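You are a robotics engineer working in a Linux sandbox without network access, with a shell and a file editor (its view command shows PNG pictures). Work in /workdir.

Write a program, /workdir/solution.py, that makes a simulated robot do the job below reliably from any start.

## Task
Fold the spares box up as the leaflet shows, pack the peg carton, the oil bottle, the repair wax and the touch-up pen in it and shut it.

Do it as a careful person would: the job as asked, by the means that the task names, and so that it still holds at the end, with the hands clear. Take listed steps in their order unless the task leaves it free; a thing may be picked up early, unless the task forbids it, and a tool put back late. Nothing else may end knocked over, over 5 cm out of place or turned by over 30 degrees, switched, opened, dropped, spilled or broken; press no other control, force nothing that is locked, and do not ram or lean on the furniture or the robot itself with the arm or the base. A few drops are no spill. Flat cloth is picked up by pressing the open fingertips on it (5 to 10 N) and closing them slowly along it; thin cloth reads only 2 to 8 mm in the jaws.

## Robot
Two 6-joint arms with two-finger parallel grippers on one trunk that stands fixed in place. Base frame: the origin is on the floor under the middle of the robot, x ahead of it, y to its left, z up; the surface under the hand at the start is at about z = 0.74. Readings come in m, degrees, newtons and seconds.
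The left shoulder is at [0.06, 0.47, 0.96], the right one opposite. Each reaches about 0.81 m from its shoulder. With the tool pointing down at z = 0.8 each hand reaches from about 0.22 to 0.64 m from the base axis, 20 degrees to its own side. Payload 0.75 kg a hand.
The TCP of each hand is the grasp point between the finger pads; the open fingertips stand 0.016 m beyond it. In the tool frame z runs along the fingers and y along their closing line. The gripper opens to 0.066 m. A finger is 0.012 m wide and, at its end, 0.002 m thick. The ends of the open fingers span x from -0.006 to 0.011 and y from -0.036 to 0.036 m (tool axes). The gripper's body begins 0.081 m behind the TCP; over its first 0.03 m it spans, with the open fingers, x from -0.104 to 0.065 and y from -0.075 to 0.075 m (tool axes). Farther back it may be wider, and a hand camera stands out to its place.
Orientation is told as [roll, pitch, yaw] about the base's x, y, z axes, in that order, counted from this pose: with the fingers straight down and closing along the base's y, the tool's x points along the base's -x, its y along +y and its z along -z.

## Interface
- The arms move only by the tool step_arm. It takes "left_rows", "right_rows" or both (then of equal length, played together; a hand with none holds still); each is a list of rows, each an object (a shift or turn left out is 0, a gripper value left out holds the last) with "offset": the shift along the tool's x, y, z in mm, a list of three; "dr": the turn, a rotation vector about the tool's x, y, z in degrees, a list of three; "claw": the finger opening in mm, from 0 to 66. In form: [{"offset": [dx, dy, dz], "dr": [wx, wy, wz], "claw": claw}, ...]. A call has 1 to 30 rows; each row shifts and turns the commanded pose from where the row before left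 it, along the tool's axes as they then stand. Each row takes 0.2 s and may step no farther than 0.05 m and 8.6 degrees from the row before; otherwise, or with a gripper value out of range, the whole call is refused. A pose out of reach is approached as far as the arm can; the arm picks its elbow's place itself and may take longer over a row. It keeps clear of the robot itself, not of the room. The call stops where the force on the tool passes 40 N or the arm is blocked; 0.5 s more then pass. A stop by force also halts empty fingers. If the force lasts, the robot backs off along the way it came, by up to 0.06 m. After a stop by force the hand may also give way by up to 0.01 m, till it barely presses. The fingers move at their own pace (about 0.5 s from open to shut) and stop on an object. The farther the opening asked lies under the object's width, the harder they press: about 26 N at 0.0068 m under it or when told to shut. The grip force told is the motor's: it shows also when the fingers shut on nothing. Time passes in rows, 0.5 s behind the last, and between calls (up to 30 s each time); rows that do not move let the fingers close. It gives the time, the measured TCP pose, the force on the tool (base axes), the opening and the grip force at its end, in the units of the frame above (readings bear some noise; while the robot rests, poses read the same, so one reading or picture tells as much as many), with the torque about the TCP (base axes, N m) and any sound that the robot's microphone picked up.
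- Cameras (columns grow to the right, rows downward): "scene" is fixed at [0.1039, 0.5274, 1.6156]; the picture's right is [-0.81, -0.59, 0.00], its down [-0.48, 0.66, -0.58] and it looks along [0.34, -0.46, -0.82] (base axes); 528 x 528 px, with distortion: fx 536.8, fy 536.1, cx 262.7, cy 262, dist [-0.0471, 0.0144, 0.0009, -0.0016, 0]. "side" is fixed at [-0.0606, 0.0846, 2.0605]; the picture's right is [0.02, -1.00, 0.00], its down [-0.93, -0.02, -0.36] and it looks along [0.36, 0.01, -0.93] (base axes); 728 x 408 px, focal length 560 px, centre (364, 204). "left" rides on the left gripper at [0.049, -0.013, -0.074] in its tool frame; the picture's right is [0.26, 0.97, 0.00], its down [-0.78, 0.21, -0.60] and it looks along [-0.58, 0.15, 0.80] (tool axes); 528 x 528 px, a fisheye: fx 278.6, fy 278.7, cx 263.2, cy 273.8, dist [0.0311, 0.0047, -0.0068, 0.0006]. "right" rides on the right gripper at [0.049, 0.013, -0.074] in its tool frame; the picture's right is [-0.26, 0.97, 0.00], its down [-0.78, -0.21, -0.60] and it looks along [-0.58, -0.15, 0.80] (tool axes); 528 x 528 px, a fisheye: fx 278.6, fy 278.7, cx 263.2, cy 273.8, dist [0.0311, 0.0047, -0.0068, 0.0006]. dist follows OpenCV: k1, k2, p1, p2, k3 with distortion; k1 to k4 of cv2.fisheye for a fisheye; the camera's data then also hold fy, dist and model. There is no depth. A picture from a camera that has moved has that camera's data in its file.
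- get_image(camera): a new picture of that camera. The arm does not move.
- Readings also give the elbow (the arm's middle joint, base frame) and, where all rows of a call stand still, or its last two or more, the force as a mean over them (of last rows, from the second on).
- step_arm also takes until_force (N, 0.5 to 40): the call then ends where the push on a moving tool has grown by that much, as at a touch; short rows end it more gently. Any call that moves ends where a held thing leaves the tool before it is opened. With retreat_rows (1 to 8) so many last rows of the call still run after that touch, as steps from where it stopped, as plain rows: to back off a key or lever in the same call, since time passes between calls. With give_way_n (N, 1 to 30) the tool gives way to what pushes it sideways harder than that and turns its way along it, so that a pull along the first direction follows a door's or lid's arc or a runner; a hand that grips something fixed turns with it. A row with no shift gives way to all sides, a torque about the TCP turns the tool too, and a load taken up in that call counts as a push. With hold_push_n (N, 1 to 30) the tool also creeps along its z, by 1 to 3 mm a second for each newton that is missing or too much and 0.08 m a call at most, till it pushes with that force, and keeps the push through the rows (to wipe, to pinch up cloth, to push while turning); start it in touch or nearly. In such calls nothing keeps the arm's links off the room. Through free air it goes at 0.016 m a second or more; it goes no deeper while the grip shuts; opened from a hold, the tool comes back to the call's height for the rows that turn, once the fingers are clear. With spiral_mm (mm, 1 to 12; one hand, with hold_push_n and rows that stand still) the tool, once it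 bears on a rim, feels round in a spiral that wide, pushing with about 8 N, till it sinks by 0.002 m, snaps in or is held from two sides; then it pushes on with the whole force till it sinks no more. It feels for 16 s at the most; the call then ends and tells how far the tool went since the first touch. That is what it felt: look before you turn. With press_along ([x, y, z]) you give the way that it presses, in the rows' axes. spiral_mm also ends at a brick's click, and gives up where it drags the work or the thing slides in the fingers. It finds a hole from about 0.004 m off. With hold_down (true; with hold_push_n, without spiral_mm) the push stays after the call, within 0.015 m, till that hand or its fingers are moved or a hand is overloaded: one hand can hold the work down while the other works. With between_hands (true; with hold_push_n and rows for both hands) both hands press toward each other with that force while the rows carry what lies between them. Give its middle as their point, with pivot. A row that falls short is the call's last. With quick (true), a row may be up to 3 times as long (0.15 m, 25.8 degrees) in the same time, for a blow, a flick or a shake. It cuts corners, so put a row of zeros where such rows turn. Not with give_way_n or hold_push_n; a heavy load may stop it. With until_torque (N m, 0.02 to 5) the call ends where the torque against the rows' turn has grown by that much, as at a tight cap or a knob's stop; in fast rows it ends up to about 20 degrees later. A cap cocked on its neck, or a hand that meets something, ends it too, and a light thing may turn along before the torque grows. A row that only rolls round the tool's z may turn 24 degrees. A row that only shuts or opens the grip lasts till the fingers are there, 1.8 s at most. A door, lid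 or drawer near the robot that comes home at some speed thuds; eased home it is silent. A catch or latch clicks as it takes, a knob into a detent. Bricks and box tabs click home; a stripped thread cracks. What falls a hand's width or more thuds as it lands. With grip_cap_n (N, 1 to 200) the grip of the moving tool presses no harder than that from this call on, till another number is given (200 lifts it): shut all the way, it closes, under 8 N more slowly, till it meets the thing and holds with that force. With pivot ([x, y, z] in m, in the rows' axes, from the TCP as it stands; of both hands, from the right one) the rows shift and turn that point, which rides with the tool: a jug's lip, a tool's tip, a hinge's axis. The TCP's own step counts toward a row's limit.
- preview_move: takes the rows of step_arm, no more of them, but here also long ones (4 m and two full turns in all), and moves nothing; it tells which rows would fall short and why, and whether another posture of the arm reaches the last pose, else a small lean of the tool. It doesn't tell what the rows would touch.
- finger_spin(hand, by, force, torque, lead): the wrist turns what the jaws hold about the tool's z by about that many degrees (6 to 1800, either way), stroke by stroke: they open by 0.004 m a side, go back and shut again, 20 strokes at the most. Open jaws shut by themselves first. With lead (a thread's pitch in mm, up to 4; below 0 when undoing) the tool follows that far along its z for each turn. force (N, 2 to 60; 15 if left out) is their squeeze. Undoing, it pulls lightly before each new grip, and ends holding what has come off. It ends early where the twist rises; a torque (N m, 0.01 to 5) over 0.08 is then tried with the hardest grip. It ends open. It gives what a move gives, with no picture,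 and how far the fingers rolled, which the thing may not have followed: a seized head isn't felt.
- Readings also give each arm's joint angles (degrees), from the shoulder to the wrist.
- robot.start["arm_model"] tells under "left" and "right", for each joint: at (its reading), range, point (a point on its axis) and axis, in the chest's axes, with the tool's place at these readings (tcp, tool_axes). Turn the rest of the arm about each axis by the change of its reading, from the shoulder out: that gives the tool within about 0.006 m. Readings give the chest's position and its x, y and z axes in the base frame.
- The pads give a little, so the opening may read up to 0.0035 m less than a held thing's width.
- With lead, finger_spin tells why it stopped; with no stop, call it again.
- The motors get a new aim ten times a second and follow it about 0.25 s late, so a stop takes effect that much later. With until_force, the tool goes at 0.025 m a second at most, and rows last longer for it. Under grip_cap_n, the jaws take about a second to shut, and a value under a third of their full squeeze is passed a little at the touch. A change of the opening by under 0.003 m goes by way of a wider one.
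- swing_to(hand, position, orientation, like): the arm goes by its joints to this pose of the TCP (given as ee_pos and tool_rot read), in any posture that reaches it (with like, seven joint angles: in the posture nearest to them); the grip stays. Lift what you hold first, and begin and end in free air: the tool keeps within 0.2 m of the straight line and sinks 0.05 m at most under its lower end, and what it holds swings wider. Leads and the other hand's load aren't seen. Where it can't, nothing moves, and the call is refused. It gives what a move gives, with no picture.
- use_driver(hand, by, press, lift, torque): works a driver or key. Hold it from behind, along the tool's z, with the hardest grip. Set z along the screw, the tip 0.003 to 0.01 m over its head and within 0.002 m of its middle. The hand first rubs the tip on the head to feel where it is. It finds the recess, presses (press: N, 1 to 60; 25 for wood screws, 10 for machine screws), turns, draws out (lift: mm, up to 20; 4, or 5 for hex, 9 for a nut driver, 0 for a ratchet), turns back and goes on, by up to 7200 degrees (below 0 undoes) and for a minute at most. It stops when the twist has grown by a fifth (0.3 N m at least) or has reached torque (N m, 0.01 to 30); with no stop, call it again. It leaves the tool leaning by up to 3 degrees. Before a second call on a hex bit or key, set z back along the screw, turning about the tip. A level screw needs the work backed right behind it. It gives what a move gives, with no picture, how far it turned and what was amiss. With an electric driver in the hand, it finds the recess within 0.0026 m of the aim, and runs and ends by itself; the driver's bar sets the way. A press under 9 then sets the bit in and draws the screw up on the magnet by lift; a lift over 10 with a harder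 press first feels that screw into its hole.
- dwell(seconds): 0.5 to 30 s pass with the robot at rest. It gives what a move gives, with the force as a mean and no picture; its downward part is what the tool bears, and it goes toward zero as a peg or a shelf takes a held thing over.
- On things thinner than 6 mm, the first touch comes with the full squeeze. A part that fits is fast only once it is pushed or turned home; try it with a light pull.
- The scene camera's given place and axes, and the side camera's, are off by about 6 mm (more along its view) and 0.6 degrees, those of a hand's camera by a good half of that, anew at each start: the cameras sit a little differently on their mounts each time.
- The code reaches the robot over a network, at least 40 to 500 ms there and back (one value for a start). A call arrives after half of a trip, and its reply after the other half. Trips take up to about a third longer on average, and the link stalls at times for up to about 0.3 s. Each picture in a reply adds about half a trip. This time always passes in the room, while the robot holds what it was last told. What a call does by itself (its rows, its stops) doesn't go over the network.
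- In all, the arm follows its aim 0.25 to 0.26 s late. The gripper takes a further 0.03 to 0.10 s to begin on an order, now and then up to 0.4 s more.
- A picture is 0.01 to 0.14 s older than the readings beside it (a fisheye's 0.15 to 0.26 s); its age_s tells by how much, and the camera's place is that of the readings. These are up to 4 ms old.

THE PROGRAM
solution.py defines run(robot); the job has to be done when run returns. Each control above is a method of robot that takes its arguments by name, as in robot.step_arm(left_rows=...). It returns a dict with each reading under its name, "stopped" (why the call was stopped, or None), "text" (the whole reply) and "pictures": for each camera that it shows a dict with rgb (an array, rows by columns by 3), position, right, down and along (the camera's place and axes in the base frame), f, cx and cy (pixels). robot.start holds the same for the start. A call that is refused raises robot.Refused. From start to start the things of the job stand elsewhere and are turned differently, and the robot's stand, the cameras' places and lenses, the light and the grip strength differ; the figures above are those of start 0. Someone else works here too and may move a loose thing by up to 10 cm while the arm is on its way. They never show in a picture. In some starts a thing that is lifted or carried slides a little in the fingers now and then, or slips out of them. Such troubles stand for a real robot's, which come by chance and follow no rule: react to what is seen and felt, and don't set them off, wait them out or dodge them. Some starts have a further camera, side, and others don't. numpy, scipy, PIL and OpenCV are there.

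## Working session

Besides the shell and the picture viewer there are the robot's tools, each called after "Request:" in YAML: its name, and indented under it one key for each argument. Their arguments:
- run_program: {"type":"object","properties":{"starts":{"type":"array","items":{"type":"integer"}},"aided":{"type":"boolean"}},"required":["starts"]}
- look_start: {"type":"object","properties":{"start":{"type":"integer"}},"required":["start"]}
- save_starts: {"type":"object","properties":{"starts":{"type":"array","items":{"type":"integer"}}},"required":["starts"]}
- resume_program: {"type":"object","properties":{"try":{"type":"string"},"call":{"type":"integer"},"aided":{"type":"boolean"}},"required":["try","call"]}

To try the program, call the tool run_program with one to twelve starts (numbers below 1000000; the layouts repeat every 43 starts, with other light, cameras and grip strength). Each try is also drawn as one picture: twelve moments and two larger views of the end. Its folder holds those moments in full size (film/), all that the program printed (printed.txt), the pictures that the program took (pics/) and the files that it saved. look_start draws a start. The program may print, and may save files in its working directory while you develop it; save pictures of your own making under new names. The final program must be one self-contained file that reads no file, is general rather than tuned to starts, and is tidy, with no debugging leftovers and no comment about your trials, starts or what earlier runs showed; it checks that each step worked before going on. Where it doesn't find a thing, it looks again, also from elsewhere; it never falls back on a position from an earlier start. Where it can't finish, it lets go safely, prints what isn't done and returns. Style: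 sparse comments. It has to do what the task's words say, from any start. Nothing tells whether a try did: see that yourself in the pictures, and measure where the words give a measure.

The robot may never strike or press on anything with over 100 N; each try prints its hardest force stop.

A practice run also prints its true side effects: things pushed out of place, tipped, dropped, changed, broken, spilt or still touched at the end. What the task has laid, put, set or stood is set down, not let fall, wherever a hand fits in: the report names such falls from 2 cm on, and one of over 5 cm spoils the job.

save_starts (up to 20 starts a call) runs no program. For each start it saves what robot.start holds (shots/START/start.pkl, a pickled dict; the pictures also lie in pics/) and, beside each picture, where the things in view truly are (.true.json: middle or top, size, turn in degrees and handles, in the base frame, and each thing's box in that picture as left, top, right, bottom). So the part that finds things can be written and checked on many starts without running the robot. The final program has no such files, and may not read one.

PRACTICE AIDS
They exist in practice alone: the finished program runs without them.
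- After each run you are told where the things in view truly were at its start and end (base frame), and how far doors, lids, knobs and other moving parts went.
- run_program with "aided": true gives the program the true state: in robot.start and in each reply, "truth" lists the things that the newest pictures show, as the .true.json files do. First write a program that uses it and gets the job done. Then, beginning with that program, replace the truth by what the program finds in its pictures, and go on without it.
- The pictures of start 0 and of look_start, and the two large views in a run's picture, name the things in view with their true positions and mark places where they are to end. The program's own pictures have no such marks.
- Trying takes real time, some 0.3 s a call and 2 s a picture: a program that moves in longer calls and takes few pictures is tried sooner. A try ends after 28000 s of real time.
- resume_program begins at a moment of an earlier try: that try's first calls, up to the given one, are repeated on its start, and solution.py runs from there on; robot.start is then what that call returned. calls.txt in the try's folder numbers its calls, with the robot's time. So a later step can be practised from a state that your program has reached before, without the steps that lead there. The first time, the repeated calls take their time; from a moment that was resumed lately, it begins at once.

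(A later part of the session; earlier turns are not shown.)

Request:
run_program:
  starts: [101,102,103,104,105,106,141,143]

```text
start 101: the program ran to its end; ended at 1337 s after 686 calls; force stops 0; side effects: none; picture: runs/074_start101/film.png
truly, at the start (base frame, m): spares box middle [0.383, -0.146, 0.741], turned 170.0 degrees; peg carton middle [0.359, 0.125, 0.753], turned -16.0 degrees; spares box inside top [0.383, -0.147, 0.743], turned 170.0 degrees; oil bottle middle [0.475, 0.091, 0.753], turned 115.0 degrees; repair wax middle [0.268, 0.069, 0.751], turned -62.0 degrees; touch-up pen middle [0.508, 0.168, 0.748], turned 7.0 degrees; screw-in leg middle [0.26, 0.225, 0.789], turned -90.0 degrees; screw-in leg middle [0.35, 0.225, 0.789], turned -90.0 degrees; screw-in leg middle [0.26, 0.312, 0.789], turned -90.0 degrees; screw-in leg middle [0.35, 0.312, 0.789], turned -90.0 degrees; spares box right front ear middle [0.286, -0.025, 0.741], turned to -0.0 degrees (shut 90.0, open 0.0); spares box right side middle [0.269, -0.126, 0.741], turned to 0.0 degrees (shut 90.0, open 0.0); spares box front wall middle [0.4, -0.046, 0.741], turned to -0.0 degrees (shut 90.0, open 0.0); spares box wall top middle [0.404, -0.019, 0.741], turned to -0.0 degrees (shut 90.0, open 0.0); orange locking pin middle [0.44, 0.265, 0.759], turned -90.0 degrees; spares box inner wall middle [0.409, 0.007, 0.741], turned to 0.0 degrees (shut 90.0, open 0.0)
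truly, at the end (base frame, m): spares box middle [0.385, -0.078, 0.741], turned -163.0 degrees; peg carton middle [0.385, -0.058, 0.756], turned 108.0 degrees; spares box inside top [0.386, -0.08, 0.743], turned -163.0 degrees; oil bottle middle [0.332, -0.092, 0.756], turned 117.0 degrees; repair wax middle [0.405, -0.117, 0.754], turned 98.0 degrees; touch-up pen middle [0.438, -0.065, 0.751], turned -72.0 degrees; spares box wall top middle [0.363, -0.008, 0.79], turned to 84.5 degrees (shut 90.0, open 0.0); spares box back wall middle [0.408, -0.152, 0.766], turned to 87.6 degrees (shut 90.0, open 0.0); spares box front wall middle [0.362, -0.005, 0.766], turned to 89.4 degrees (shut 90.0, open 0.0); spares box inner wall middle [0.364, -0.012, 0.767], turned to 94.6 degrees (shut 90.0, open 0.0); screw-in leg middle [0.35, 0.225, 0.789], turned -90.0 degrees; spares box lid flap middle [0.366, -0.016, 0.765], turned to 85.5 degrees (shut 90.0, open 0.0); spares box right back ear middle [0.345, -0.167, 0.766], turned to 90.7 degrees (shut 90.0, open 0.0); screw-in leg middle [0.26, 0.225, 0.789], turned -90.0 degrees; spares box left back ear middle [0.469, -0.129, 0.765], turned to 90.4 degrees (shut 90.0, open 0.0); spares box lid middle [0.387, -0.085, 0.787], turned to 94.2 degrees (shut 90.0, open 0.0)
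truly, parts that move: spares box right front ear turns from 90 (shut) to 0 (open) degrees: -0 at the start, -24.7 to 156.7 on the way, 89.6 at the end; spares box right side turns from 90 (shut) to 0 (open) degrees: 0 at the start, 0 to 145 on the way, 89.7 at the end; spares box front wall turns from 90 (shut) to 0 (open) degrees: -0 at the start, -0.1 to 90.5 on the way, 89.4 at the end; spares box wall top turns from 90 (shut) to 0 (open) degrees: -0 at the start, -0.2 to 96.7 on the way, 84.5 at the end; spares box inner wall turns from 90 (shut) to 0 (open) degrees: 0 at the start, 0 to 105.2 on the way, 94.6 at the end; spares box back wall turns from 90 (shut) to 0 (open) degrees: -0 at the start, -1.2 to 91.1 on the way, 87.6 at the end; spares box right back ear turns from 90 (shut) to 0 (open) degrees: 0 at the start, -24.7 to 172 on the way, 90.7 at the end; spares box lid turns from 90 (shut) to 0 (open) degrees: 0 at the start, -3.9 to 94.8 on the way, 94.2 at the end
The box is folded, packed and shut.

start 102: the program ran to its end; ended at 1508 s after 698 calls; force stops 0; side effects: none; picture: runs/074_start102/film.png
truly, at the start (base frame, m): spares box middle [0.39, -0.015, 0.741], turned 166.0 degrees; peg carton middle [0.272, 0.236, 0.753], turned 25.0 degrees; spares box inside top [0.39, -0.017, 0.743], turned 166.0 degrees; oil bottle middle [0.418, 0.223, 0.753], turned -143.0 degrees; repair wax middle [0.542, 0.26, 0.751], turned 44.0 degrees; touch-up pen middle [0.552, 0.176, 0.748], turned 179.0 degrees; spares box right side middle [0.278, 0.013, 0.741], turned to 0.0 degrees (shut 90.0, open 0.0); spares box right back ear middle [0.254, -0.084, 0.741], turned to 0.0 degrees (shut 90.0, open 0.0); spares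 box right front ear middle [0.303, 0.112, 0.741], turned to -0.0 degrees (shut 90.0, open 0.0); spares box back wall middle [0.365, -0.113, 0.741], turned to -0.0 degrees (shut 90.0, open 0.0); spares box front wall middle [0.415, 0.082, 0.741], turned to -0.0 degrees (shut 90.0, open 0.0); spares box right lid wing middle [0.239, -0.183, 0.741], turned to 0.0 degrees (shut 90.0, open 0.0); spares box wall top middle [0.421, 0.109, 0.741], turned to -0.0 degrees (shut 90.0, open 0.0); spares box lid middle [0.342, -0.206, 0.741], turned to 0.0 degrees (shut 90.0, open 0.0); screw-in leg middle [0.35, 0.412, 0.789], turned -90.0 degrees; spares box inner wall middle [0.428, 0.135, 0.741], turned to 0.0 degrees (shut 90.0, open 0.0)
truly, at the end (base frame, m): spares box middle [0.39, -0.079, 0.741], turned -164.0 degrees; peg carton middle [0.393, -0.06, 0.756], turned -74.0 degrees; spares box inside top [0.39, -0.081, 0.743], turned -164.0 degrees; oil bottle middle [0.342, -0.087, 0.756], turned -72.0 degrees; repair wax middle [0.406, -0.119, 0.754], turned 79.0 degrees; touch-up pen middle [0.438, -0.057, 0.751], turned 106.0 degrees; spares box wall top middle [0.37, -0.008, 0.79], turned to 81.0 degrees (shut 90.0, open 0.0); spares box back wall middle [0.411, -0.154, 0.766], turned to 87.8 degrees (shut 90.0, open 0.0); spares box front wall middle [0.369, -0.005, 0.766], turned to 89.5 degrees (shut 90.0, open 0.0); spares box inner wall middle [0.371, -0.012, 0.767], turned to 98.0 degrees (shut 90.0, open 0.0); spares box lid flap middle [0.372, -0.016, 0.769], turned to 87.0 degrees (shut 90.0, open 0.0); spares box right back ear middle [0.347, -0.166, 0.766], turned to 92.8 degrees (shut 90.0, open 0.0); spares box left back ear middle [0.471, -0.13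, 0.765], turned to 93.2 degrees (shut 90.0, open 0.0); spares box lid middle [0.392, -0.086, 0.789], turned to 92.7 degrees (shut 90.0, open 0.0); spares box right lid wing middle [0.308, -0.106, 0.771], turned to 93.2 degrees (shut 90.0, open 0.0); spares box leaflet middle [0.659, -0.207, 0.873], turned -90.0 degrees
truly, parts that move: spares box right side turns from 90 (shut) to 0 (open) degrees: 0 at the start, 0 to 145 on the way, 89.8 at the end; spares box right back ear turns from 90 (shut) to 0 (open) degrees: 0 at the start, -24.8 to 172 on the way, 92.8 at the end; spares box right front ear turns from 90 (shut) to 0 (open) degrees: -0 at the start, -24.9 to 155 on the way, 89.6 at the end; spares box back wall turns from 90 (shut) to 0 (open) degrees: -0 at the start, -1.2 to 91.4 on the way, 87.8 at the end; spares box front wall turns from 90 (shut) to 0 (open) degrees: -0 at the start, -0.1 to 90.5 on the way, 89.5 at the end; spares box right lid wing turns from 90 (shut) to 0 (open) degrees: 0 at the start, 0 to 160.6 on the way, 93.2 at the end; spares box wall top turns from 90 (shut) to 0 (open) degrees: -0 at the start, -0.2 to 97.4 on the way, 81 at the end; spares box lid turns from 90 (shut) to 0 (open) degrees: 0 at the start, -3 to 94.2 on the way, 92.7 at the end
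ease_side: the right hand has no free way
The box is folded, packed and shut.

start 103: the program ran to its end; ended at 1410 s after 695 calls; force stops 0; side effects: none; picture: runs/074_start103/film.png
truly, at the start (base frame, m): spares box middle [0.345, -0.148, 0.741], turned -152.0 degrees; peg carton middle [0.355, 0.186, 0.753], turned -115.0 degrees; spares box inside top [0.346, -0.15, 0.743], turned -152.0 degrees; oil bottle middle [0.423, 0.188, 0.753], turned -88.0 degrees; repair wax middle [0.264, 0.122, 0.751], turned -57.0 degrees; touch-up pen middle [0.5, 0.097, 0.748], turned 123.0 degrees; spares box front wall middle [0.297, -0.06, 0.741], turned to -0.0 degrees (shut 90.0, open 0.0); spares box wall top middle [0.284, -0.036, 0.741], turned to 0.0 degrees (shut 90.0, open 0.0); screw-in leg middle [0.26, 0.275, 0.789], turned -90.0 degrees; spares box left side middle [0.447, -0.093, 0.741], turned to 0.0 degrees (shut 90.0, open 0.0); screw-in leg middle [0.35, 0.275, 0.789], turned -90.0 degrees; spares box inner wall middle [0.271, -0.012, 0.741], turned to 0.0 degrees (shut 90.0, open 0.0); spares box left front ear middle [0.398, -0.003, 0.741], turned to -0.0 degrees (shut 90.0, open 0.0); spares box right side middle [0.243, -0.203, 0.741], turned to 0.0 degrees (shut 90.0, open 0.0); spares box back wall middle [0.393, -0.237, 0.742], turned to 0.0 degrees (shut 90.0, open 0.0); spares box right front ear middle [0.195, -0.113, 0.742], turned to 0.0 degrees (shut 90.0, open 0.0)
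truly, at the end (base frame, m): spares box middle [0.394, -0.063, 0.741], turned -165.0 degrees; peg carton middle [0.397, -0.043, 0.756], turned 106.0 degrees; oil bottle middle [0.345, -0.075, 0.756], turned -70.0 degrees; repair wax middle [0.411, -0.107, 0.754], turned 10.0 degrees; touch-up pen middle [0.444, -0.048, 0.751], turned 107.0 degrees; spares box wall top middle [0.375, 0.008, 0.79], turned to 84.3 degrees (shut 90.0, open 0.0); spares box back wall middle [0.415, -0.138, 0.766], turned to 87.6 degrees (shut 90.0, open 0.0); spares box front wall middle [0.374, 0.011, 0.766], turned to 89.4 degrees (shut 90.0, open 0.0); spares box inner wall middle [0.376, 0.004, 0.767], turned to 94.8 degrees (shut 90.0, open 0.0); spares box lid flap middle [0.377, 0.0, 0.764], turned to 84.8 degrees (shut 90.0, open 0.0); spares box lid middle [0.396, -0.07, 0.786], turned to 94.9 degrees (shut 90.0, open 0.0); screw-in leg middle [0.35, 0.275, 0.789], turned -90.0 degrees; screw-in leg middle [0.26, 0.275, 0.789], turned -90.0 degrees; spares box right lid wing middle [0.313, -0.09, 0.768], turned to 93.2 degrees (shut 90.0, open 0.0); spares box right side middle [0.306, -0.087, 0.766], turned to 89.7 degrees (shut 90.0, open 0.0); spares box left lid wing middle [0.478, -0.045, 0.768], turned to 95.4 degrees (shut 90.0, open 0.0)
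truly, parts that move: spares box front wall turns from 90 (shut) to 0 (open) degrees: -0 at the start, -0.1 to 90.5 on the way, 89.4 at the end; spares box wall top turns from 90 (shut) to 0 (open) degrees: 0 at the start, -0.3 to 97.1 on the way, 84.3 at the end; spares box left side turns from 90 (shut) to 0 (open) degrees: 0 at the start, 0 to 141 on the way, 90.1 at the end; spares box inner wall turns from 90 (shut) to 0 (open) degrees: 0 at the start, 0 to 106.4 on the way, 94.8 at the end; spares box left front ear turns from 90 (shut) to 0 (open) degrees: -0 at the start, -13.5 to 135.2 on the way, 89.6 at the end; spares box right side turns from 90 (shut) to 0 (open) degrees: 0 at the start, 0 to 141.2 on the way, 89.7 at the end; spares box back wall turns from 90 (shut) to 0 (open) degrees: 0 at the start, -1.3 to 90.9 on the way, 87.6 at the end; spares box right front ear turns from 90 (shut) to 0 (open) degrees: 0 at the start, -14.1 to 151.4 on the way, 89.6 at the end
The box is folded, packed and shut.

start 104: the program ran to its end; ended at 1576 s after 781 calls; force stops 0; side effects: none; picture: runs/074_start104/film.png
truly, at the start (base frame, m): spares box middle [0.313, -0.157, 0.741], turned 166.0 degrees; peg carton middle [0.36, 0.116, 0.753], turned -160.0 degrees; spares box inside top [0.312, -0.159, 0.743], turned 166.0 degrees; oil bottle middle [0.447, 0.19, 0.753], turned 175.0 degrees; repair wax middle [0.271, 0.135, 0.751], turned -76.0 degrees; touch-up pen middle [0.505, 0.08, 0.748], turned 84.0 degrees; screw-in leg middle [0.35, 0.312, 0.789], turned -90.0 degrees; spares box front wall middle [0.337, -0.059, 0.741], turned to -0.0 degrees (shut 90.0, open 0.0); screw-in leg middle [0.35, 0.225, 0.789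], turned -90.0 degrees; spares box wall top middle [0.343, -0.032, 0.741], turned to -0.0 degrees (shut 90.0, open 0.0); spares box inner wall middle [0.35, -0.006, 0.741], turned to -0.0 degrees (shut 90.0, open 0.0); orange locking pin middle [0.44, 0.265, 0.759], turned -90.0 degrees; orange locking pin middle [0.44, 0.315, 0.759], turned -90.0 degrees; orange locking pin middle [0.49, 0.265, 0.759], turned -90.0 degrees; orange locking pin middle [0.49, 0.315, 0.759], turned -90.0 degrees; spares box left front ear middle [0.449, -0.085, 0.741], turned to -0.0 degrees (shut 90.0, open 0.0)
truly, at the end (base frame, m): spares box middle [0.384, 0.012, 0.741], turned -137.0 degrees; peg carton middle [0.378, 0.031, 0.756], turned -48.0 degrees; spares box inside top [0.385, 0.011, 0.743], turned -137.0 degrees; oil bottle middle [0.343, -0.014, 0.756], turned -45.0 degrees; repair wax middle [0.417, -0.018, 0.754], turned 104.0 degrees; touch-up pen middle [0.417, 0.071, 0.751], turned 154.0 degrees; spares box lid flap middle [0.434, -0.043, 0.938], turned to -6.9 degrees (shut 90.0, open 0.0); spares box lid middle [0.446, -0.055, 0.849], turned to 51.6 degrees (shut 90.0, open 0.0); spares box right lid wing middle [0.369, -0.101, 0.848], turned to 89.9 degrees (shut 90.0, open 0.0); spares box left lid wing middle [0.497, 0.017, 0.848], turned to 89.6 degrees (shut 90.0, open 0.0); screw-in leg middle [0.26, 0.225, 0.789], turned -90.0 degrees; spares box wall top middle [0.334, 0.066, 0.79], turned to 81.0 degrees (shut 90.0, open 0.0); screw-in leg middle [0.35, 0.225, 0.789], turned -90.0 degrees; spares box front wall middle [0.332, 0.069, 0.766], turned to 89.5 degrees (shut 90.0, open 0.0); spares box back wall middle [0.446, -0.056, 0.76], turned to 50.7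 degrees (shut 90.0, open 0.0); spares box inner wall middle [0.336, 0.064, 0.767], turned to 98.0 degrees (shut 90.0, open 0.0)
truly, parts that move: spares box front wall turns from 90 (shut) to 0 (open) degrees: -0 at the start, -0.1 to 90.5 on the way, 89.5 at the end; spares box wall top turns from 90 (shut) to 0 (open) degrees: -0 at the start, -0.1 to 96.4 on the way, 81 at the end; spares box inner wall turns from 90 (shut) to 0 (open) degrees: -0 at the start, -0 to 109.1 on the way, 98 at the end; spares box left front ear turns from 90 (shut) to 0 (open) degrees: -0 at the start, -19 to 135.8 on the way, 89.6 at the end; spares box back wall turns from 90 (shut) to 0 (open) degrees: -0 at the start, -1.3 to 91.1 on the way, 50.7 at the end; spares box left back ear turns from 90 (shut) to 0 (open) degrees: 0 at the start, -18.9 to 168.8 on the way, 89.5 at the end; spares box left side turns from 90 (shut) to 0 (open) degrees: 0 at the start, 0 to 142.9 on the way, 91.5 at the end; spares box lid turns from 90 (shut) to 0 (open) degrees: -0 at the start, -4.3 to 88.6 on the way, 51.6 at the end
fold_ear: the hands have no room side by side
Stopped: the lid does not stay shut. Not done: shut lid

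start 105: the program ran to its end; ended at 1401 s after 679 calls; force stops 0; side effects: none; picture: runs/074_start105/film.png
truly, at the start (base frame, m): spares box middle [0.446, -0.139, 0.741], turned 179.0 degrees; peg carton middle [0.244, 0.018, 0.753], turned 65.0 degrees; spares box inside top [0.446, -0.141, 0.743], turned 179.0 degrees; oil bottle middle [0.371, 0.121, 0.753], turned -119.0 degrees; repair wax middle [0.522, 0.178, 0.751], turned 8.0 degrees; touch-up pen middle [0.519, 0.094, 0.748], turned -33.0 degrees; screw-in leg middle [0.35, 0.225, 0.789], turned -90.0 degrees; spares box right side middle [0.33, -0.137, 0.741], turned to 0.0 degrees (shut 90.0, open 0.0); spares box right back ear middle [0.328, -0.237, 0.741], turned to 0.0 degrees (shut 90.0, open 0.0); screw-in leg middle [0.26, 0.225, 0.789], turned -90.0 degrees; spares box back wall middle [0.444, -0.24, 0.741], turned to -0.0 degrees (shut 90.0, open 0.0); screw-in leg middle [0.35, 0.312, 0.789], turned -90.0 degrees; spares box right front ear middle [0.333, -0.034, 0.741], turned to -0.0 degrees (shut 90.0, open 0.0); screw-in leg middle [0.26, 0.312, 0.789], turned -90.0 degrees; spares box right lid wing middle [0.336, -0.336, 0.741], turned to 0.0 degrees (shut 90.0, open 0.0); spares box front wall middle [0.448, -0.038, 0.741], turned to -0.0 degrees (shut 90.0, open 0.0)
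truly, at the end (base frame, m): spares box middle [0.389, -0.071, 0.741], turned -162.0 degrees; peg carton middle [0.392, -0.053, 0.756], turned 108.0 degrees; oil bottle middle [0.339, -0.082, 0.756], turned 109.0 degrees; repair wax middle [0.409, -0.115, 0.754], turned 7.0 degrees; touch-up pen middle [0.441, -0.057, 0.751], turned -70.0 degrees; spares box wall top middle [0.365, -0.001, 0.79], turned to 87.1 degrees (shut 90.0, open 0.0); spares box back wall middle [0.413, -0.145, 0.766], turned to 87.7 degrees (shut 90.0, open 0.0); screw-in leg middle [0.35, 0.225, 0.789], turned -90.0 degrees; spares box front wall middle [0.364, 0.002, 0.766], turned to 89.4 degrees (shut 90.0, open 0.0); spares box lid flap middle [0.368, -0.009, 0.769], turned to 87.2 degrees (shut 90.0, open 0.0); spares box inner wall middle [0.367, -0.005, 0.766], turned to 92.0 degrees (shut 90.0, open 0.0); screw-in leg middle [0.26, 0.225, 0.789], turned -90.0 degrees; spares box lid middle [0.391, -0.078, 0.789], turned to 92.5 degrees (shut 90.0, open 0.0); spares box right lid wing middle [0.308, -0.102, 0.771], turned to 92.8 degrees (shut 90.0, open 0.0); spares box left lid wing middle [0.471, -0.048, 0.771], turned to 94.7 degrees (shut 90.0, open 0.0); spares box right side middle [0.302, -0.1, 0.766], turned to 89.8 degrees (shut 90.0, open 0.0)
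truly, parts that move: spares box right side turns from 90 (shut) to 0 (open) degrees: 0 at the start, 0 to 141.9 on the way, 89.8 at the end; spares box right back ear turns from 90 (shut) to 0 (open) degrees: 0 at the start, -16.3 to 172 on the way, 92.5 at the end; spares box back wall turns from 90 (shut) to 0 (open) degrees: -0 at the start, -1.3 to 91 on the way, 87.7 at the end; spares box right front ear turns from 90 (shut) to 0 (open) degrees: -0 at the start, -16.3 to 154.2 on the way, 89.6 at the end; spares box right lid wing turns from 90 (shut) to 0 (open) degrees: 0 at the start, 0 to 159.9 on the way, 92.8 at the end; spares box front wall turns from 90 (shut) to 0 (open) degrees: -0 at the start, -0 to 90.5 on the way, 89.4 at the end; spares box lid turns from 90 (shut) to 0 (open) degrees: 0 at the start, -5.2 to 93.9 on the way, 92.5 at the end; spares box lid flap turns from 90 (shut) to 0 (open) degrees: 0 at the start, -15.9 to 138.5 on the way, 87.2 at the end
The box is folded, packed and shut.

start 106: the program ran to its end; ended at 1320 s after 727 calls; force stops 0; side effects: none; picture: runs/074_start106/film.png
truly, at the start (base frame, m): spares box middle [0.361, -0.103, 0.741], turned 143.0 degrees; peg carton middle [0.501, 0.104, 0.753], turned -80.0 degrees; spares box inside top [0.359, -0.104, 0.743], turned 143.0 degrees; oil bottle middle [0.436, 0.205, 0.753], turned 41.0 degrees; repair wax middle [0.238, 0.115, 0.751], turned -73.0 degrees; touch-up pen middle [0.577, 0.197, 0.748], turned 74.0 degrees; screw-in leg middle [0.35, 0.225, 0.789], turned -90.0 degrees; screw-in leg middle [0.35, 0.312, 0.789], turned -90.0 degrees; screw-in leg middle [0.26, 0.225, 0.789], turned -90.0 degrees; screw-in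 leg middle [0.26, 0.312, 0.789], turned -90.0 degrees; orange locking pin middle [0.44, 0.265, 0.759], turned -90.0 degrees; orange locking pin middle [0.44, 0.315, 0.759], turned -90.0 degrees; orange locking pin middle [0.49, 0.265, 0.759], turned -90.0 degrees; spares box back wall middle [0.299, -0.183, 0.741], turned to -0.0 degrees (shut 90.0, open 0.0); orange locking pin middle [0.49, 0.315, 0.759], turned -90.0 degrees; spares box right side middle [0.269, -0.033, 0.741], turned to 0.0 degrees (shut 90.0, open 0.0)
truly, at the end (base frame, m): spares box middle [0.366, -0.029, 0.741], turned -160.0 degrees; peg carton middle [0.371, -0.008, 0.756], turned -70.0 degrees; spares box inside top [0.367, -0.03, 0.743], turned -160.0 degrees; oil bottle middle [0.321, -0.047, 0.756], turned -70.0 degrees; repair wax middle [0.388, -0.069, 0.754], turned 47.0 degrees; touch-up pen middle [0.42, -0.014, 0.751], turned -70.0 degrees; spares box wall top middle [0.341, 0.04, 0.79], turned to 83.2 degrees (shut 90.0, open 0.0); screw-in leg middle [0.26, 0.225, 0.789], turned -90.0 degrees; screw-in leg middle [0.35, 0.225, 0.789], turned -90.0 degrees; spares box front wall middle [0.339, 0.043, 0.766], turned to 89.4 degrees (shut 90.0, open 0.0); spares box back wall middle [0.393, -0.102, 0.766], turned to 87.5 degrees (shut 90.0, open 0.0); spares box lid flap middle [0.343, 0.032, 0.769], turned to 86.9 degrees (shut 90.0, open 0.0); spares box inner wall middle [0.342, 0.037, 0.767], turned to 95.9 degrees (shut 90.0, open 0.0); spares box right back ear middle [0.331, -0.12, 0.766], turned to 90.3 degrees (shut 90.0, open 0.0); spares box left back ear middle [0.452, -0.075, 0.765], turned to 90.6 degrees (shut 90.0, open 0.0); spares box lid middle [0.368,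 -0.035, 0.789], turned to 92.8 degrees (shut 90.0, open 0.0)
truly, parts that move: spares box back wall turns from 90 (shut) to 0 (open) degrees: -0 at the start, -1.2 to 90.8 on the way, 87.5 at the end; spares box right side turns from 90 (shut) to 0 (open) degrees: 0 at the start, 0 to 144.1 on the way, 89.7 at the end; spares box left back ear turns from 90 (shut) to 0 (open) degrees: 0 at the start, -14.7 to 167.3 on the way, 90.6 at the end; spares box left lid wing turns from 90 (shut) to 0 (open) degrees: 0 at the start, 0 to 160.9 on the way, 92.2 at the end; spares box lid turns from 90 (shut) to 0 (open) degrees: -0 at the start, -3.2 to 94.9 on the way, 92.8 at the end; spares box front wall turns from 90 (shut) to 0 (open) degrees: -0 at the start, -0.1 to 90.5 on the way, 89.4 at the end; spares box wall top turns from 90 (shut) to 0 (open) degrees: -0 at the start, -0.3 to 97.3 on the way, 83.2 at the end; spares box inner wall turns from 90 (shut) to 0 (open) degrees: -0 at the start, -0 to 107.7 on the way, 95.9 at the end
pack: the left hand has no way to carry the repair wax
The box is folded, packed and shut.

start 141: the program ran to its end; ended at 1351 s after 720 calls; force stops 0; side effects: none; picture: runs/074_start141/film.png
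truly, at the start (base frame, m): spares box middle [0.37, -0.139, 0.741], turned -161.0 degrees; peg carton middle [0.444, 0.083, 0.753], turned -122.0 degrees; spares box inside top [0.37, -0.14, 0.743], turned -161.0 degrees; oil bottle middle [0.561, 0.191, 0.753], turned 31.0 degrees; repair wax middle [0.316, 0.145, 0.751], turned -102.0 degrees; touch-up pen middle [0.586, 0.049, 0.748], turned 70.0 degrees; screw-in leg middle [0.4, 0.225, 0.789], turned -90.0 degrees; screw-in leg middle [0.31, 0.225, 0.789], turned -90.0 degrees; screw-in leg middle [0.4, 0.312, 0.789], turned -90.0 degrees; screw-in leg middle [0.31, 0.312, 0.789], turned -90.0 degrees; orange locking pin middle [0.49, 0.265, 0.759], turned -90.0 degrees; orange locking pin middle [0.49, 0.315, 0.759], turned -90.0 degrees; orange locking pin middle [0.54, 0.265, 0.759], turned -90.0 degrees; orange locking pin middle [0.54, 0.315, 0.759], turned -90.0 degrees; spares box inner wall middle [0.319, 0.008, 0.741], turned to 0.0 degrees (shut 90.0, open 0.0); spares box left front ear middle [0.446, -0.004, 0.741], turned to -0.0 degrees (shut 90.0, open 0.0)
truly, at the end (base frame, m): spares box middle [0.394, -0.068, 0.741], turned -166.0 degrees; peg carton middle [0.4, -0.048, 0.756], turned -76.0 degrees; spares box inside top [0.395, -0.07, 0.743], turned -166.0 degrees; oil bottle middle [0.348, -0.079, 0.756], turned -74.0 degrees; repair wax middle [0.409, -0.109, 0.754], turned 75.0 degrees; touch-up pen middle [0.448, -0.053, 0.751], turned 102.0 degrees; spares box wall top middle [0.376, 0.003, 0.79], turned to 84.7 degrees (shut 90.0, open 0.0); screw-in leg middle [0.31, 0.225, 0.789], turned -90.0 degrees; spares box back wall middle [0.413, -0.143, 0.766], turned to 88.1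 degrees (shut 90.0, open 0.0); spares box front wall middle [0.376, 0.006, 0.766], turned to 89.4 degrees (shut 90.0, open 0.0); screw-in leg middle [0.4, 0.225, 0.789], turned -90.0 degrees; spares box inner wall middle [0.377, -0.001, 0.767], turned to 94.5 degrees (shut 90.0, open 0.0); spares box lid flap middle [0.378, -0.005, 0.766], turned to 86.5 degrees (shut 90.0, open 0.0); spares box right back ear middle [0.349, -0.153, 0.766], turned to 94.5 degrees (shut 90.0, open 0.0); spares box left back ear middle [0.474, -0.121, 0.766], turned to 94.5 degrees (shut 90.0, open 0.0); spares box lid middle [0.396, -0.075, 0.788], turned to 93.3 degrees (shut 90.0, open 0.0)
truly, parts that move: spares box inner wall turns from 90 (shut) to 0 (open) degrees: 0 at the start, 0 to 104.5 on the way, 94.5 at the end; spares box left front ear turns from 90 (shut) to 0 (open) degrees: -0 at the start, -14 to 137.3 on the way, 89.6 at the end; spares box right back ear turns from 90 (shut) to 0 (open) degrees: 0 at the start, -14.8 to 172 on the way, 94.5 at the end; spares box back wall turns from 90 (shut) to 0 (open) degrees: -0 at the start, -1.3 to 90.8 on the way, 88.1 at the end; spares box right side turns from 90 (shut) to 0 (open) degrees: 0 at the start, 0 to 141.5 on the way, 89.8 at the end; spares box front wall turns from 90 (shut) to 0 (open) degrees: -0 at the start, -0.1 to 90.5 on the way, 89.4 at the end; spares box wall top turns from 90 (shut) to 0 (open) degrees: -0 at the start, -0.2 to 97.4 on the way, 84.7 at the end; spares box left side turns from 90 (shut) to 0 (open) degrees: 0 at the start, 0 to 141.3 on the way, 89.8 at the end
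The box is folded, packed and shut.

start 143: the program ran to its end; ended at 1455 s after 664 calls; force stops 0; side effects: none; picture: runs/074_start143/film.png
truly, at the start (base frame, m): spares box middle [0.306, -0.128, 0.741], turned -174.0 degrees; peg carton middle [0.26, 0.096, 0.753], turned 6.0 degrees; spares box inside top [0.306, -0.129, 0.743], turned -174.0 degrees; oil bottle middle [0.363, 0.17, 0.753], turned -93.0 degrees; repair wax middle [0.27, 0.174, 0.751], turned -21.0 degrees; touch-up pen middle [0.48, 0.105, 0.748], turned 161.0 degrees; screw-in leg middle [0.35, 0.275, 0.789], turned -90.0 degrees; screw-in leg middle [0.26, 0.275, 0.789], turned -90.0 degrees; screw-in leg middle [0.35, 0.362, 0.789], turned -90.0 degrees; orange locking pin middle [0.44, 0.315, 0.759], turned -90.0 degrees; screw-in leg middle [0.26, 0.362, 0.789], turned -90.0 degrees; orange locking pin middle [0.49, 0.315, 0.759], turned -90.0 degrees; orange locking pin middle [0.44, 0.365, 0.759], turned -90.0 degrees; spares box back wall middle [0.317, -0.228, 0.741], turned to -0.0 degrees (shut 90.0, open 0.0); spares box left side middle [0.421, -0.115, 0.741], turned to 0.0 degrees (shut 90.0, open 0.0); spares box front wall middle [0.296, -0.027, 0.741], turned to -0.0 degrees (shut 90.0, open 0.0)
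truly, at the end (base frame, m): spares box middle [0.391, -0.085, 0.741], turned -165.0 degrees; peg carton middle [0.397, -0.065, 0.756], turned 105.0 degrees; spares box inside top [0.391, -0.087, 0.743], turned -165.0 degrees; oil bottle middle [0.342, -0.092, 0.756], turned 107.0 degrees; repair wax middle [0.406, -0.131, 0.754], turned 174.0 degrees; touch-up pen middle [0.445, -0.068, 0.751], turned 105.0 degrees; spares box wall top middle [0.372, -0.014, 0.79], turned to 84.2 degrees (shut 90.0, open 0.0); spares box back wall middle [0.41, -0.16, 0.766], turned to 87.8 degrees (shut 90.0, open 0.0); spares box front wall middle [0.371, -0.011, 0.766], turned to 89.4 degrees (shut 90.0, open 0.0); spares box inner wall middle [0.373, -0.018, 0.767], turned to 94.9 degrees (shut 90.0, open 0.0); spares box lid flap middle [0.374, -0.022, 0.767], turned to 86.5 degrees (shut 90.0, open 0.0); spares box right back ear middle [0.346, -0.171, 0.766], turned to 92.8 degrees (shut 90.0, open 0.0); spares box left back ear middle [0.471, -0.138, 0.766], turned to 92.9 degrees (shut 90.0, open 0.0); spares box lid middle [0.392, -0.092, 0.788], turned to 93.3 degrees (shut 90.0, open 0.0); screw-in leg middle [0.35, 0.275, 0.789], turned -90.0 degrees; spares box right lid wing middle [0.309, -0.111, 0.77], turned to 93.8 degrees (shut 90.0, open 0.0)
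truly, parts that move: spares box back wall turns from 90 (shut) to 0 (open) degrees: -0 at the start, -1.2 to 91.3 on the way, 87.8 at the end; spares box left side turns from 90 (shut) to 0 (open) degrees: 0 at the start, 0 to 141.1 on the way, 89.8 at the end; spares box front wall turns from 90 (shut) to 0 (open) degrees: -0 at the start, -0.1 to 90.5 on the way, 89.4 at the end; spares box lid turns from 90 (shut) to 0 (open) degrees: 0 at the start, -4.9 to 94.4 on the way, 93.3 at the end; spares box left back ear turns from 90 (shut) to 0 (open) degrees: 0 at the start, -13.7 to 168.6 on the way, 92.9 at the end; spares box left lid wing turns from 90 (shut) to 0 (open) degrees: 0 at the start, 0 to 164.7 on the way, 95.5 at the end; spares box right back ear turns from 90 (shut) to 0 (open) degrees: 0 at the start, -13.5 to 172 on the way, 92.8 at the end; spares box right lid wing turns from 90 (shut) to 0 (open) degrees: 0 at the start, 0 to 161.6 on the way, 93.8 at the end
The box is folded, packed and shut.
```

View /workdir/runs/074_start104/film.png

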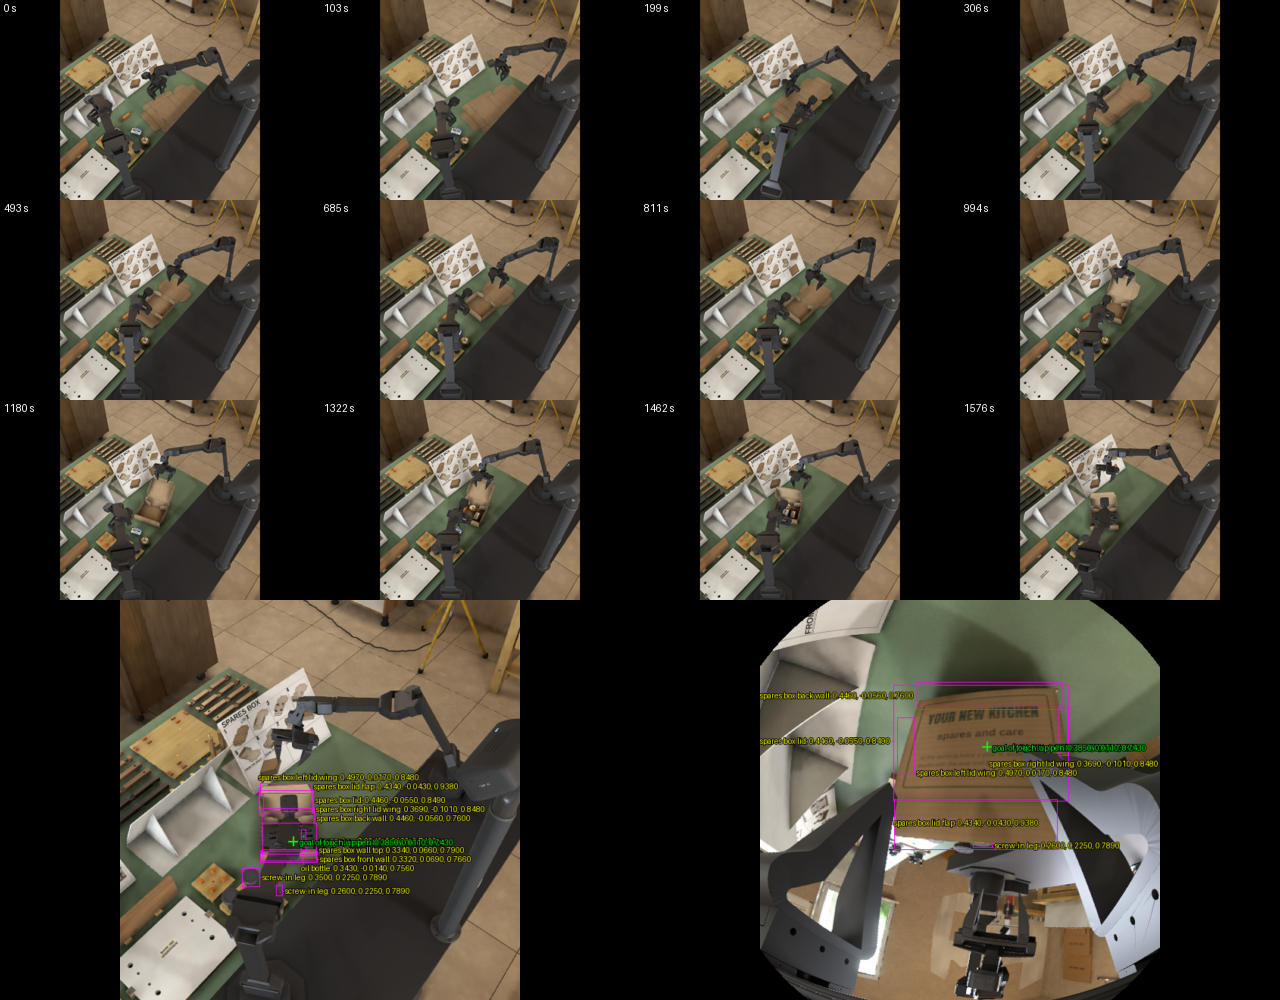

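```bash
cd /workdir && cp solution.py dev/final_074.py && cp -r src /tmp/src_074 && sed -n '640,781p' runs/074_start104/calls.txt | awk '{printf "%s:%s:%s ", $1,$2,substr($4,1,4)}'; ls runs/074_start104/pics | tail -60 | tr '\n' ' '; cat dev/mk.py; cat dev/film.py | head -30
```

```text
640:1305.5:prev 641:1312.4:step 642:1314.0:step 643:1314.2:get_ 644:1314.8:prev 645:1317.6:step 646:1317.9:prev 647:1321.1:step 648:1321.3:get_ 649:1321.6:get_ 650:1322.0:get_ 651:1322.9:prev 652:1325.7:step 653:1326.8:prev 654:1331.3:step 655:1332.8:step 656:1333.0:get_ 657:1336.8:step 658:1343.6:step 659:1345.0:step 660:1349.8:step 661:1350.1:prev 662:1351.8:step 663:1352.1:prev 664:1354.4:step 665:1354.7:get_ 666:1355.5:prev 667:1359.1:step 668:1359.4:prev 669:1362.1:step 670:1362.4:get_ 671:1362.7:get_ 672:1363.2:get_ 673:1364.0:prev 674:1366.0:step 675:1366.2:prev 676:1369.4:step 677:1371.7:step 678:1373.1:step 679:1374.5:step 680:1375.8:step 681:1377.2:step 682:1377.5:get_ 683:1378.0:prev 684:1382.4:step 685:1387.1:step 686:1389.6:step 687:1391.1:step 688:1393.3:step 689:1394.8:step 690:1396.4:step 691:1399.2:step 692:1400.8:step 693:1403.2:step 694:1405.5:step 695:1407.9:step 696:1408.1:prev 697:1411.5:step 698:1411.8:prev 699:1414.3:step 700:1414.5:get_ 701:1415.0:get_ 702:1415.3:get_ 703:1419.3:prev 704:1421.0:step 705:1421.3:prev 706:1424.5:step 707:1426.9:step 708:1428.2:step 709:1429.6:step 710:1429.8:get_ 711:1430.3:prev 712:1433.0:step 713:1436.7:step 714:1439.0:step 715:1440.6:step 716:1442.8:step 717:1444.4:step 718:1446.0:step 719:1448.8:step 720:1450.3:step 721:1452.7:step 722:1455.0:step 723:1455.2:prev 724:1458.6:step 725:1458.9:prev 726:1461.5:step 727:1461.7:get_ 728:1462.1:get_ 729:1462.5:get_ 730:1472.7:prev 731:1474.6:step 732:1475.0:prev 733:1478.1:step 734:1480.4:step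 735:1480.7:get_ 736:1481.2:prev 737:1483.9:step 738:1487.5:step 739:1489.9:step 740:1491.5:step 741:1493.7:step 742:1495.3:step 743:1496.8:step 744:1499.6:step 745:1501.1:step 746:1503.5:step 747:1503.8:prev 748:1507.1:step 749:1507.4:prev 750:1510.2:step 751:1510.4:get_ 752:1510.7:get_ 753:1511.1:get_ 754:1521.5:prev 755:1523.5:step 756:1523.7:prev 757:1527.5:step 758:1529.8:step 759:1530.1:get_ 760:1530.5:prev 761:1533.3:step 762:1536.9:step 763:1539.2:step 764:1540.8:step 765:1543.0:step 766:1544.7:step 767:1546.5:step 768:1549.2:step 769:1550.8:step 770:1553.3:step 771:1553.8:prev 772:1557.3:step 773:1557.6:prev 774:1560.4:step 775:1560.6:get_ 776:1561.0:get_ 777:1561.3:get_ 778:1571.2:prev 779:1573.3:step 780:1573.6:prev 781:1575.7:step 660_left.json 660_left.png 665_left.json 665_left.png 666_right.json 666_right.png 667_scene.json 667_scene.png 673_left.json 673_left.png 683_left.json 683_left.png 688_left.json 688_left.png 689_right.json 689_right.png 690_scene.json 690_scene.png 696_left.json 696_left.png 705_left.json 705_left.png 710_left.json 710_left.png 711_right.json 711_right.png 712_scene.json 712_scene.png 722_right.json 722_right.png 740_left.json 740_left.png 741_right.json 741_right.png 742_scene.json 742_scene.png 750_right.json 750_right.png 767_left.json 767_left.png 768_right.json 768_right.png 769_scene.json 769_scene.png 775_right.json 775_right.png 791_left.json 791_left.png 792_right.json 792_right.png 793_scene.json 793_scene.png 799_right.json 799_right.png 815_left.json 815_left.png 816_right.json 816_right.png 817_scene.json 817_scene.png # python3 dev/mk.py [cheat=1] [last=N] [stop=TAG] [resume=RUN:CALL] [final=1]
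import sys,glob,pickle,base64,zlib
o=dict(a.split('=') for a in sys.argv[1:])
s=''.join(open(f).read() for f in sorted(glob.glob('/workdir/src/[a-z]_*.py')))
if 'final' not in o:
    s+=open('/workdir/dev/main.py').read()+f"NOSIDE={int(o.get('noside',0))}; CHEAT={int(o.get('cheat',0))}; LAST={int(o.get('last',99))}; STOP={o.get('stop','')!r}; STATE=None\n"
    if 'resume' in o:
        S=[]
        for rc in o['resume'].split(','):
            r,c=rc.split(':'); S.append(pickle.load(open(f'/workdir/runs/{r}/log.pkl','rb'))['states'][int(c)])
            if 'step' in o: S[-1]['step']=int(o['step'])
        s+=f"STATE=pickle.loads(zlib.decompress(base64.b64decode({base64.b64encode(zlib.compress(pickle.dumps(S)))!r})))\n"
    if 'extra' in o: s+=open(o['extra']).read()
compile(s,'solution.py','exec'); open('/workdir/solution.py','w').write(s)
from sim import *
n,f=pickle.load(open('/tmp/frames.pkl','rb')); s=Sim(n); s.frames=f; s.film(eval(sys.argv[1]),**eval('dict(%s)'%(sys.argv[2] if len(sys.argv)>2 else '')))
```

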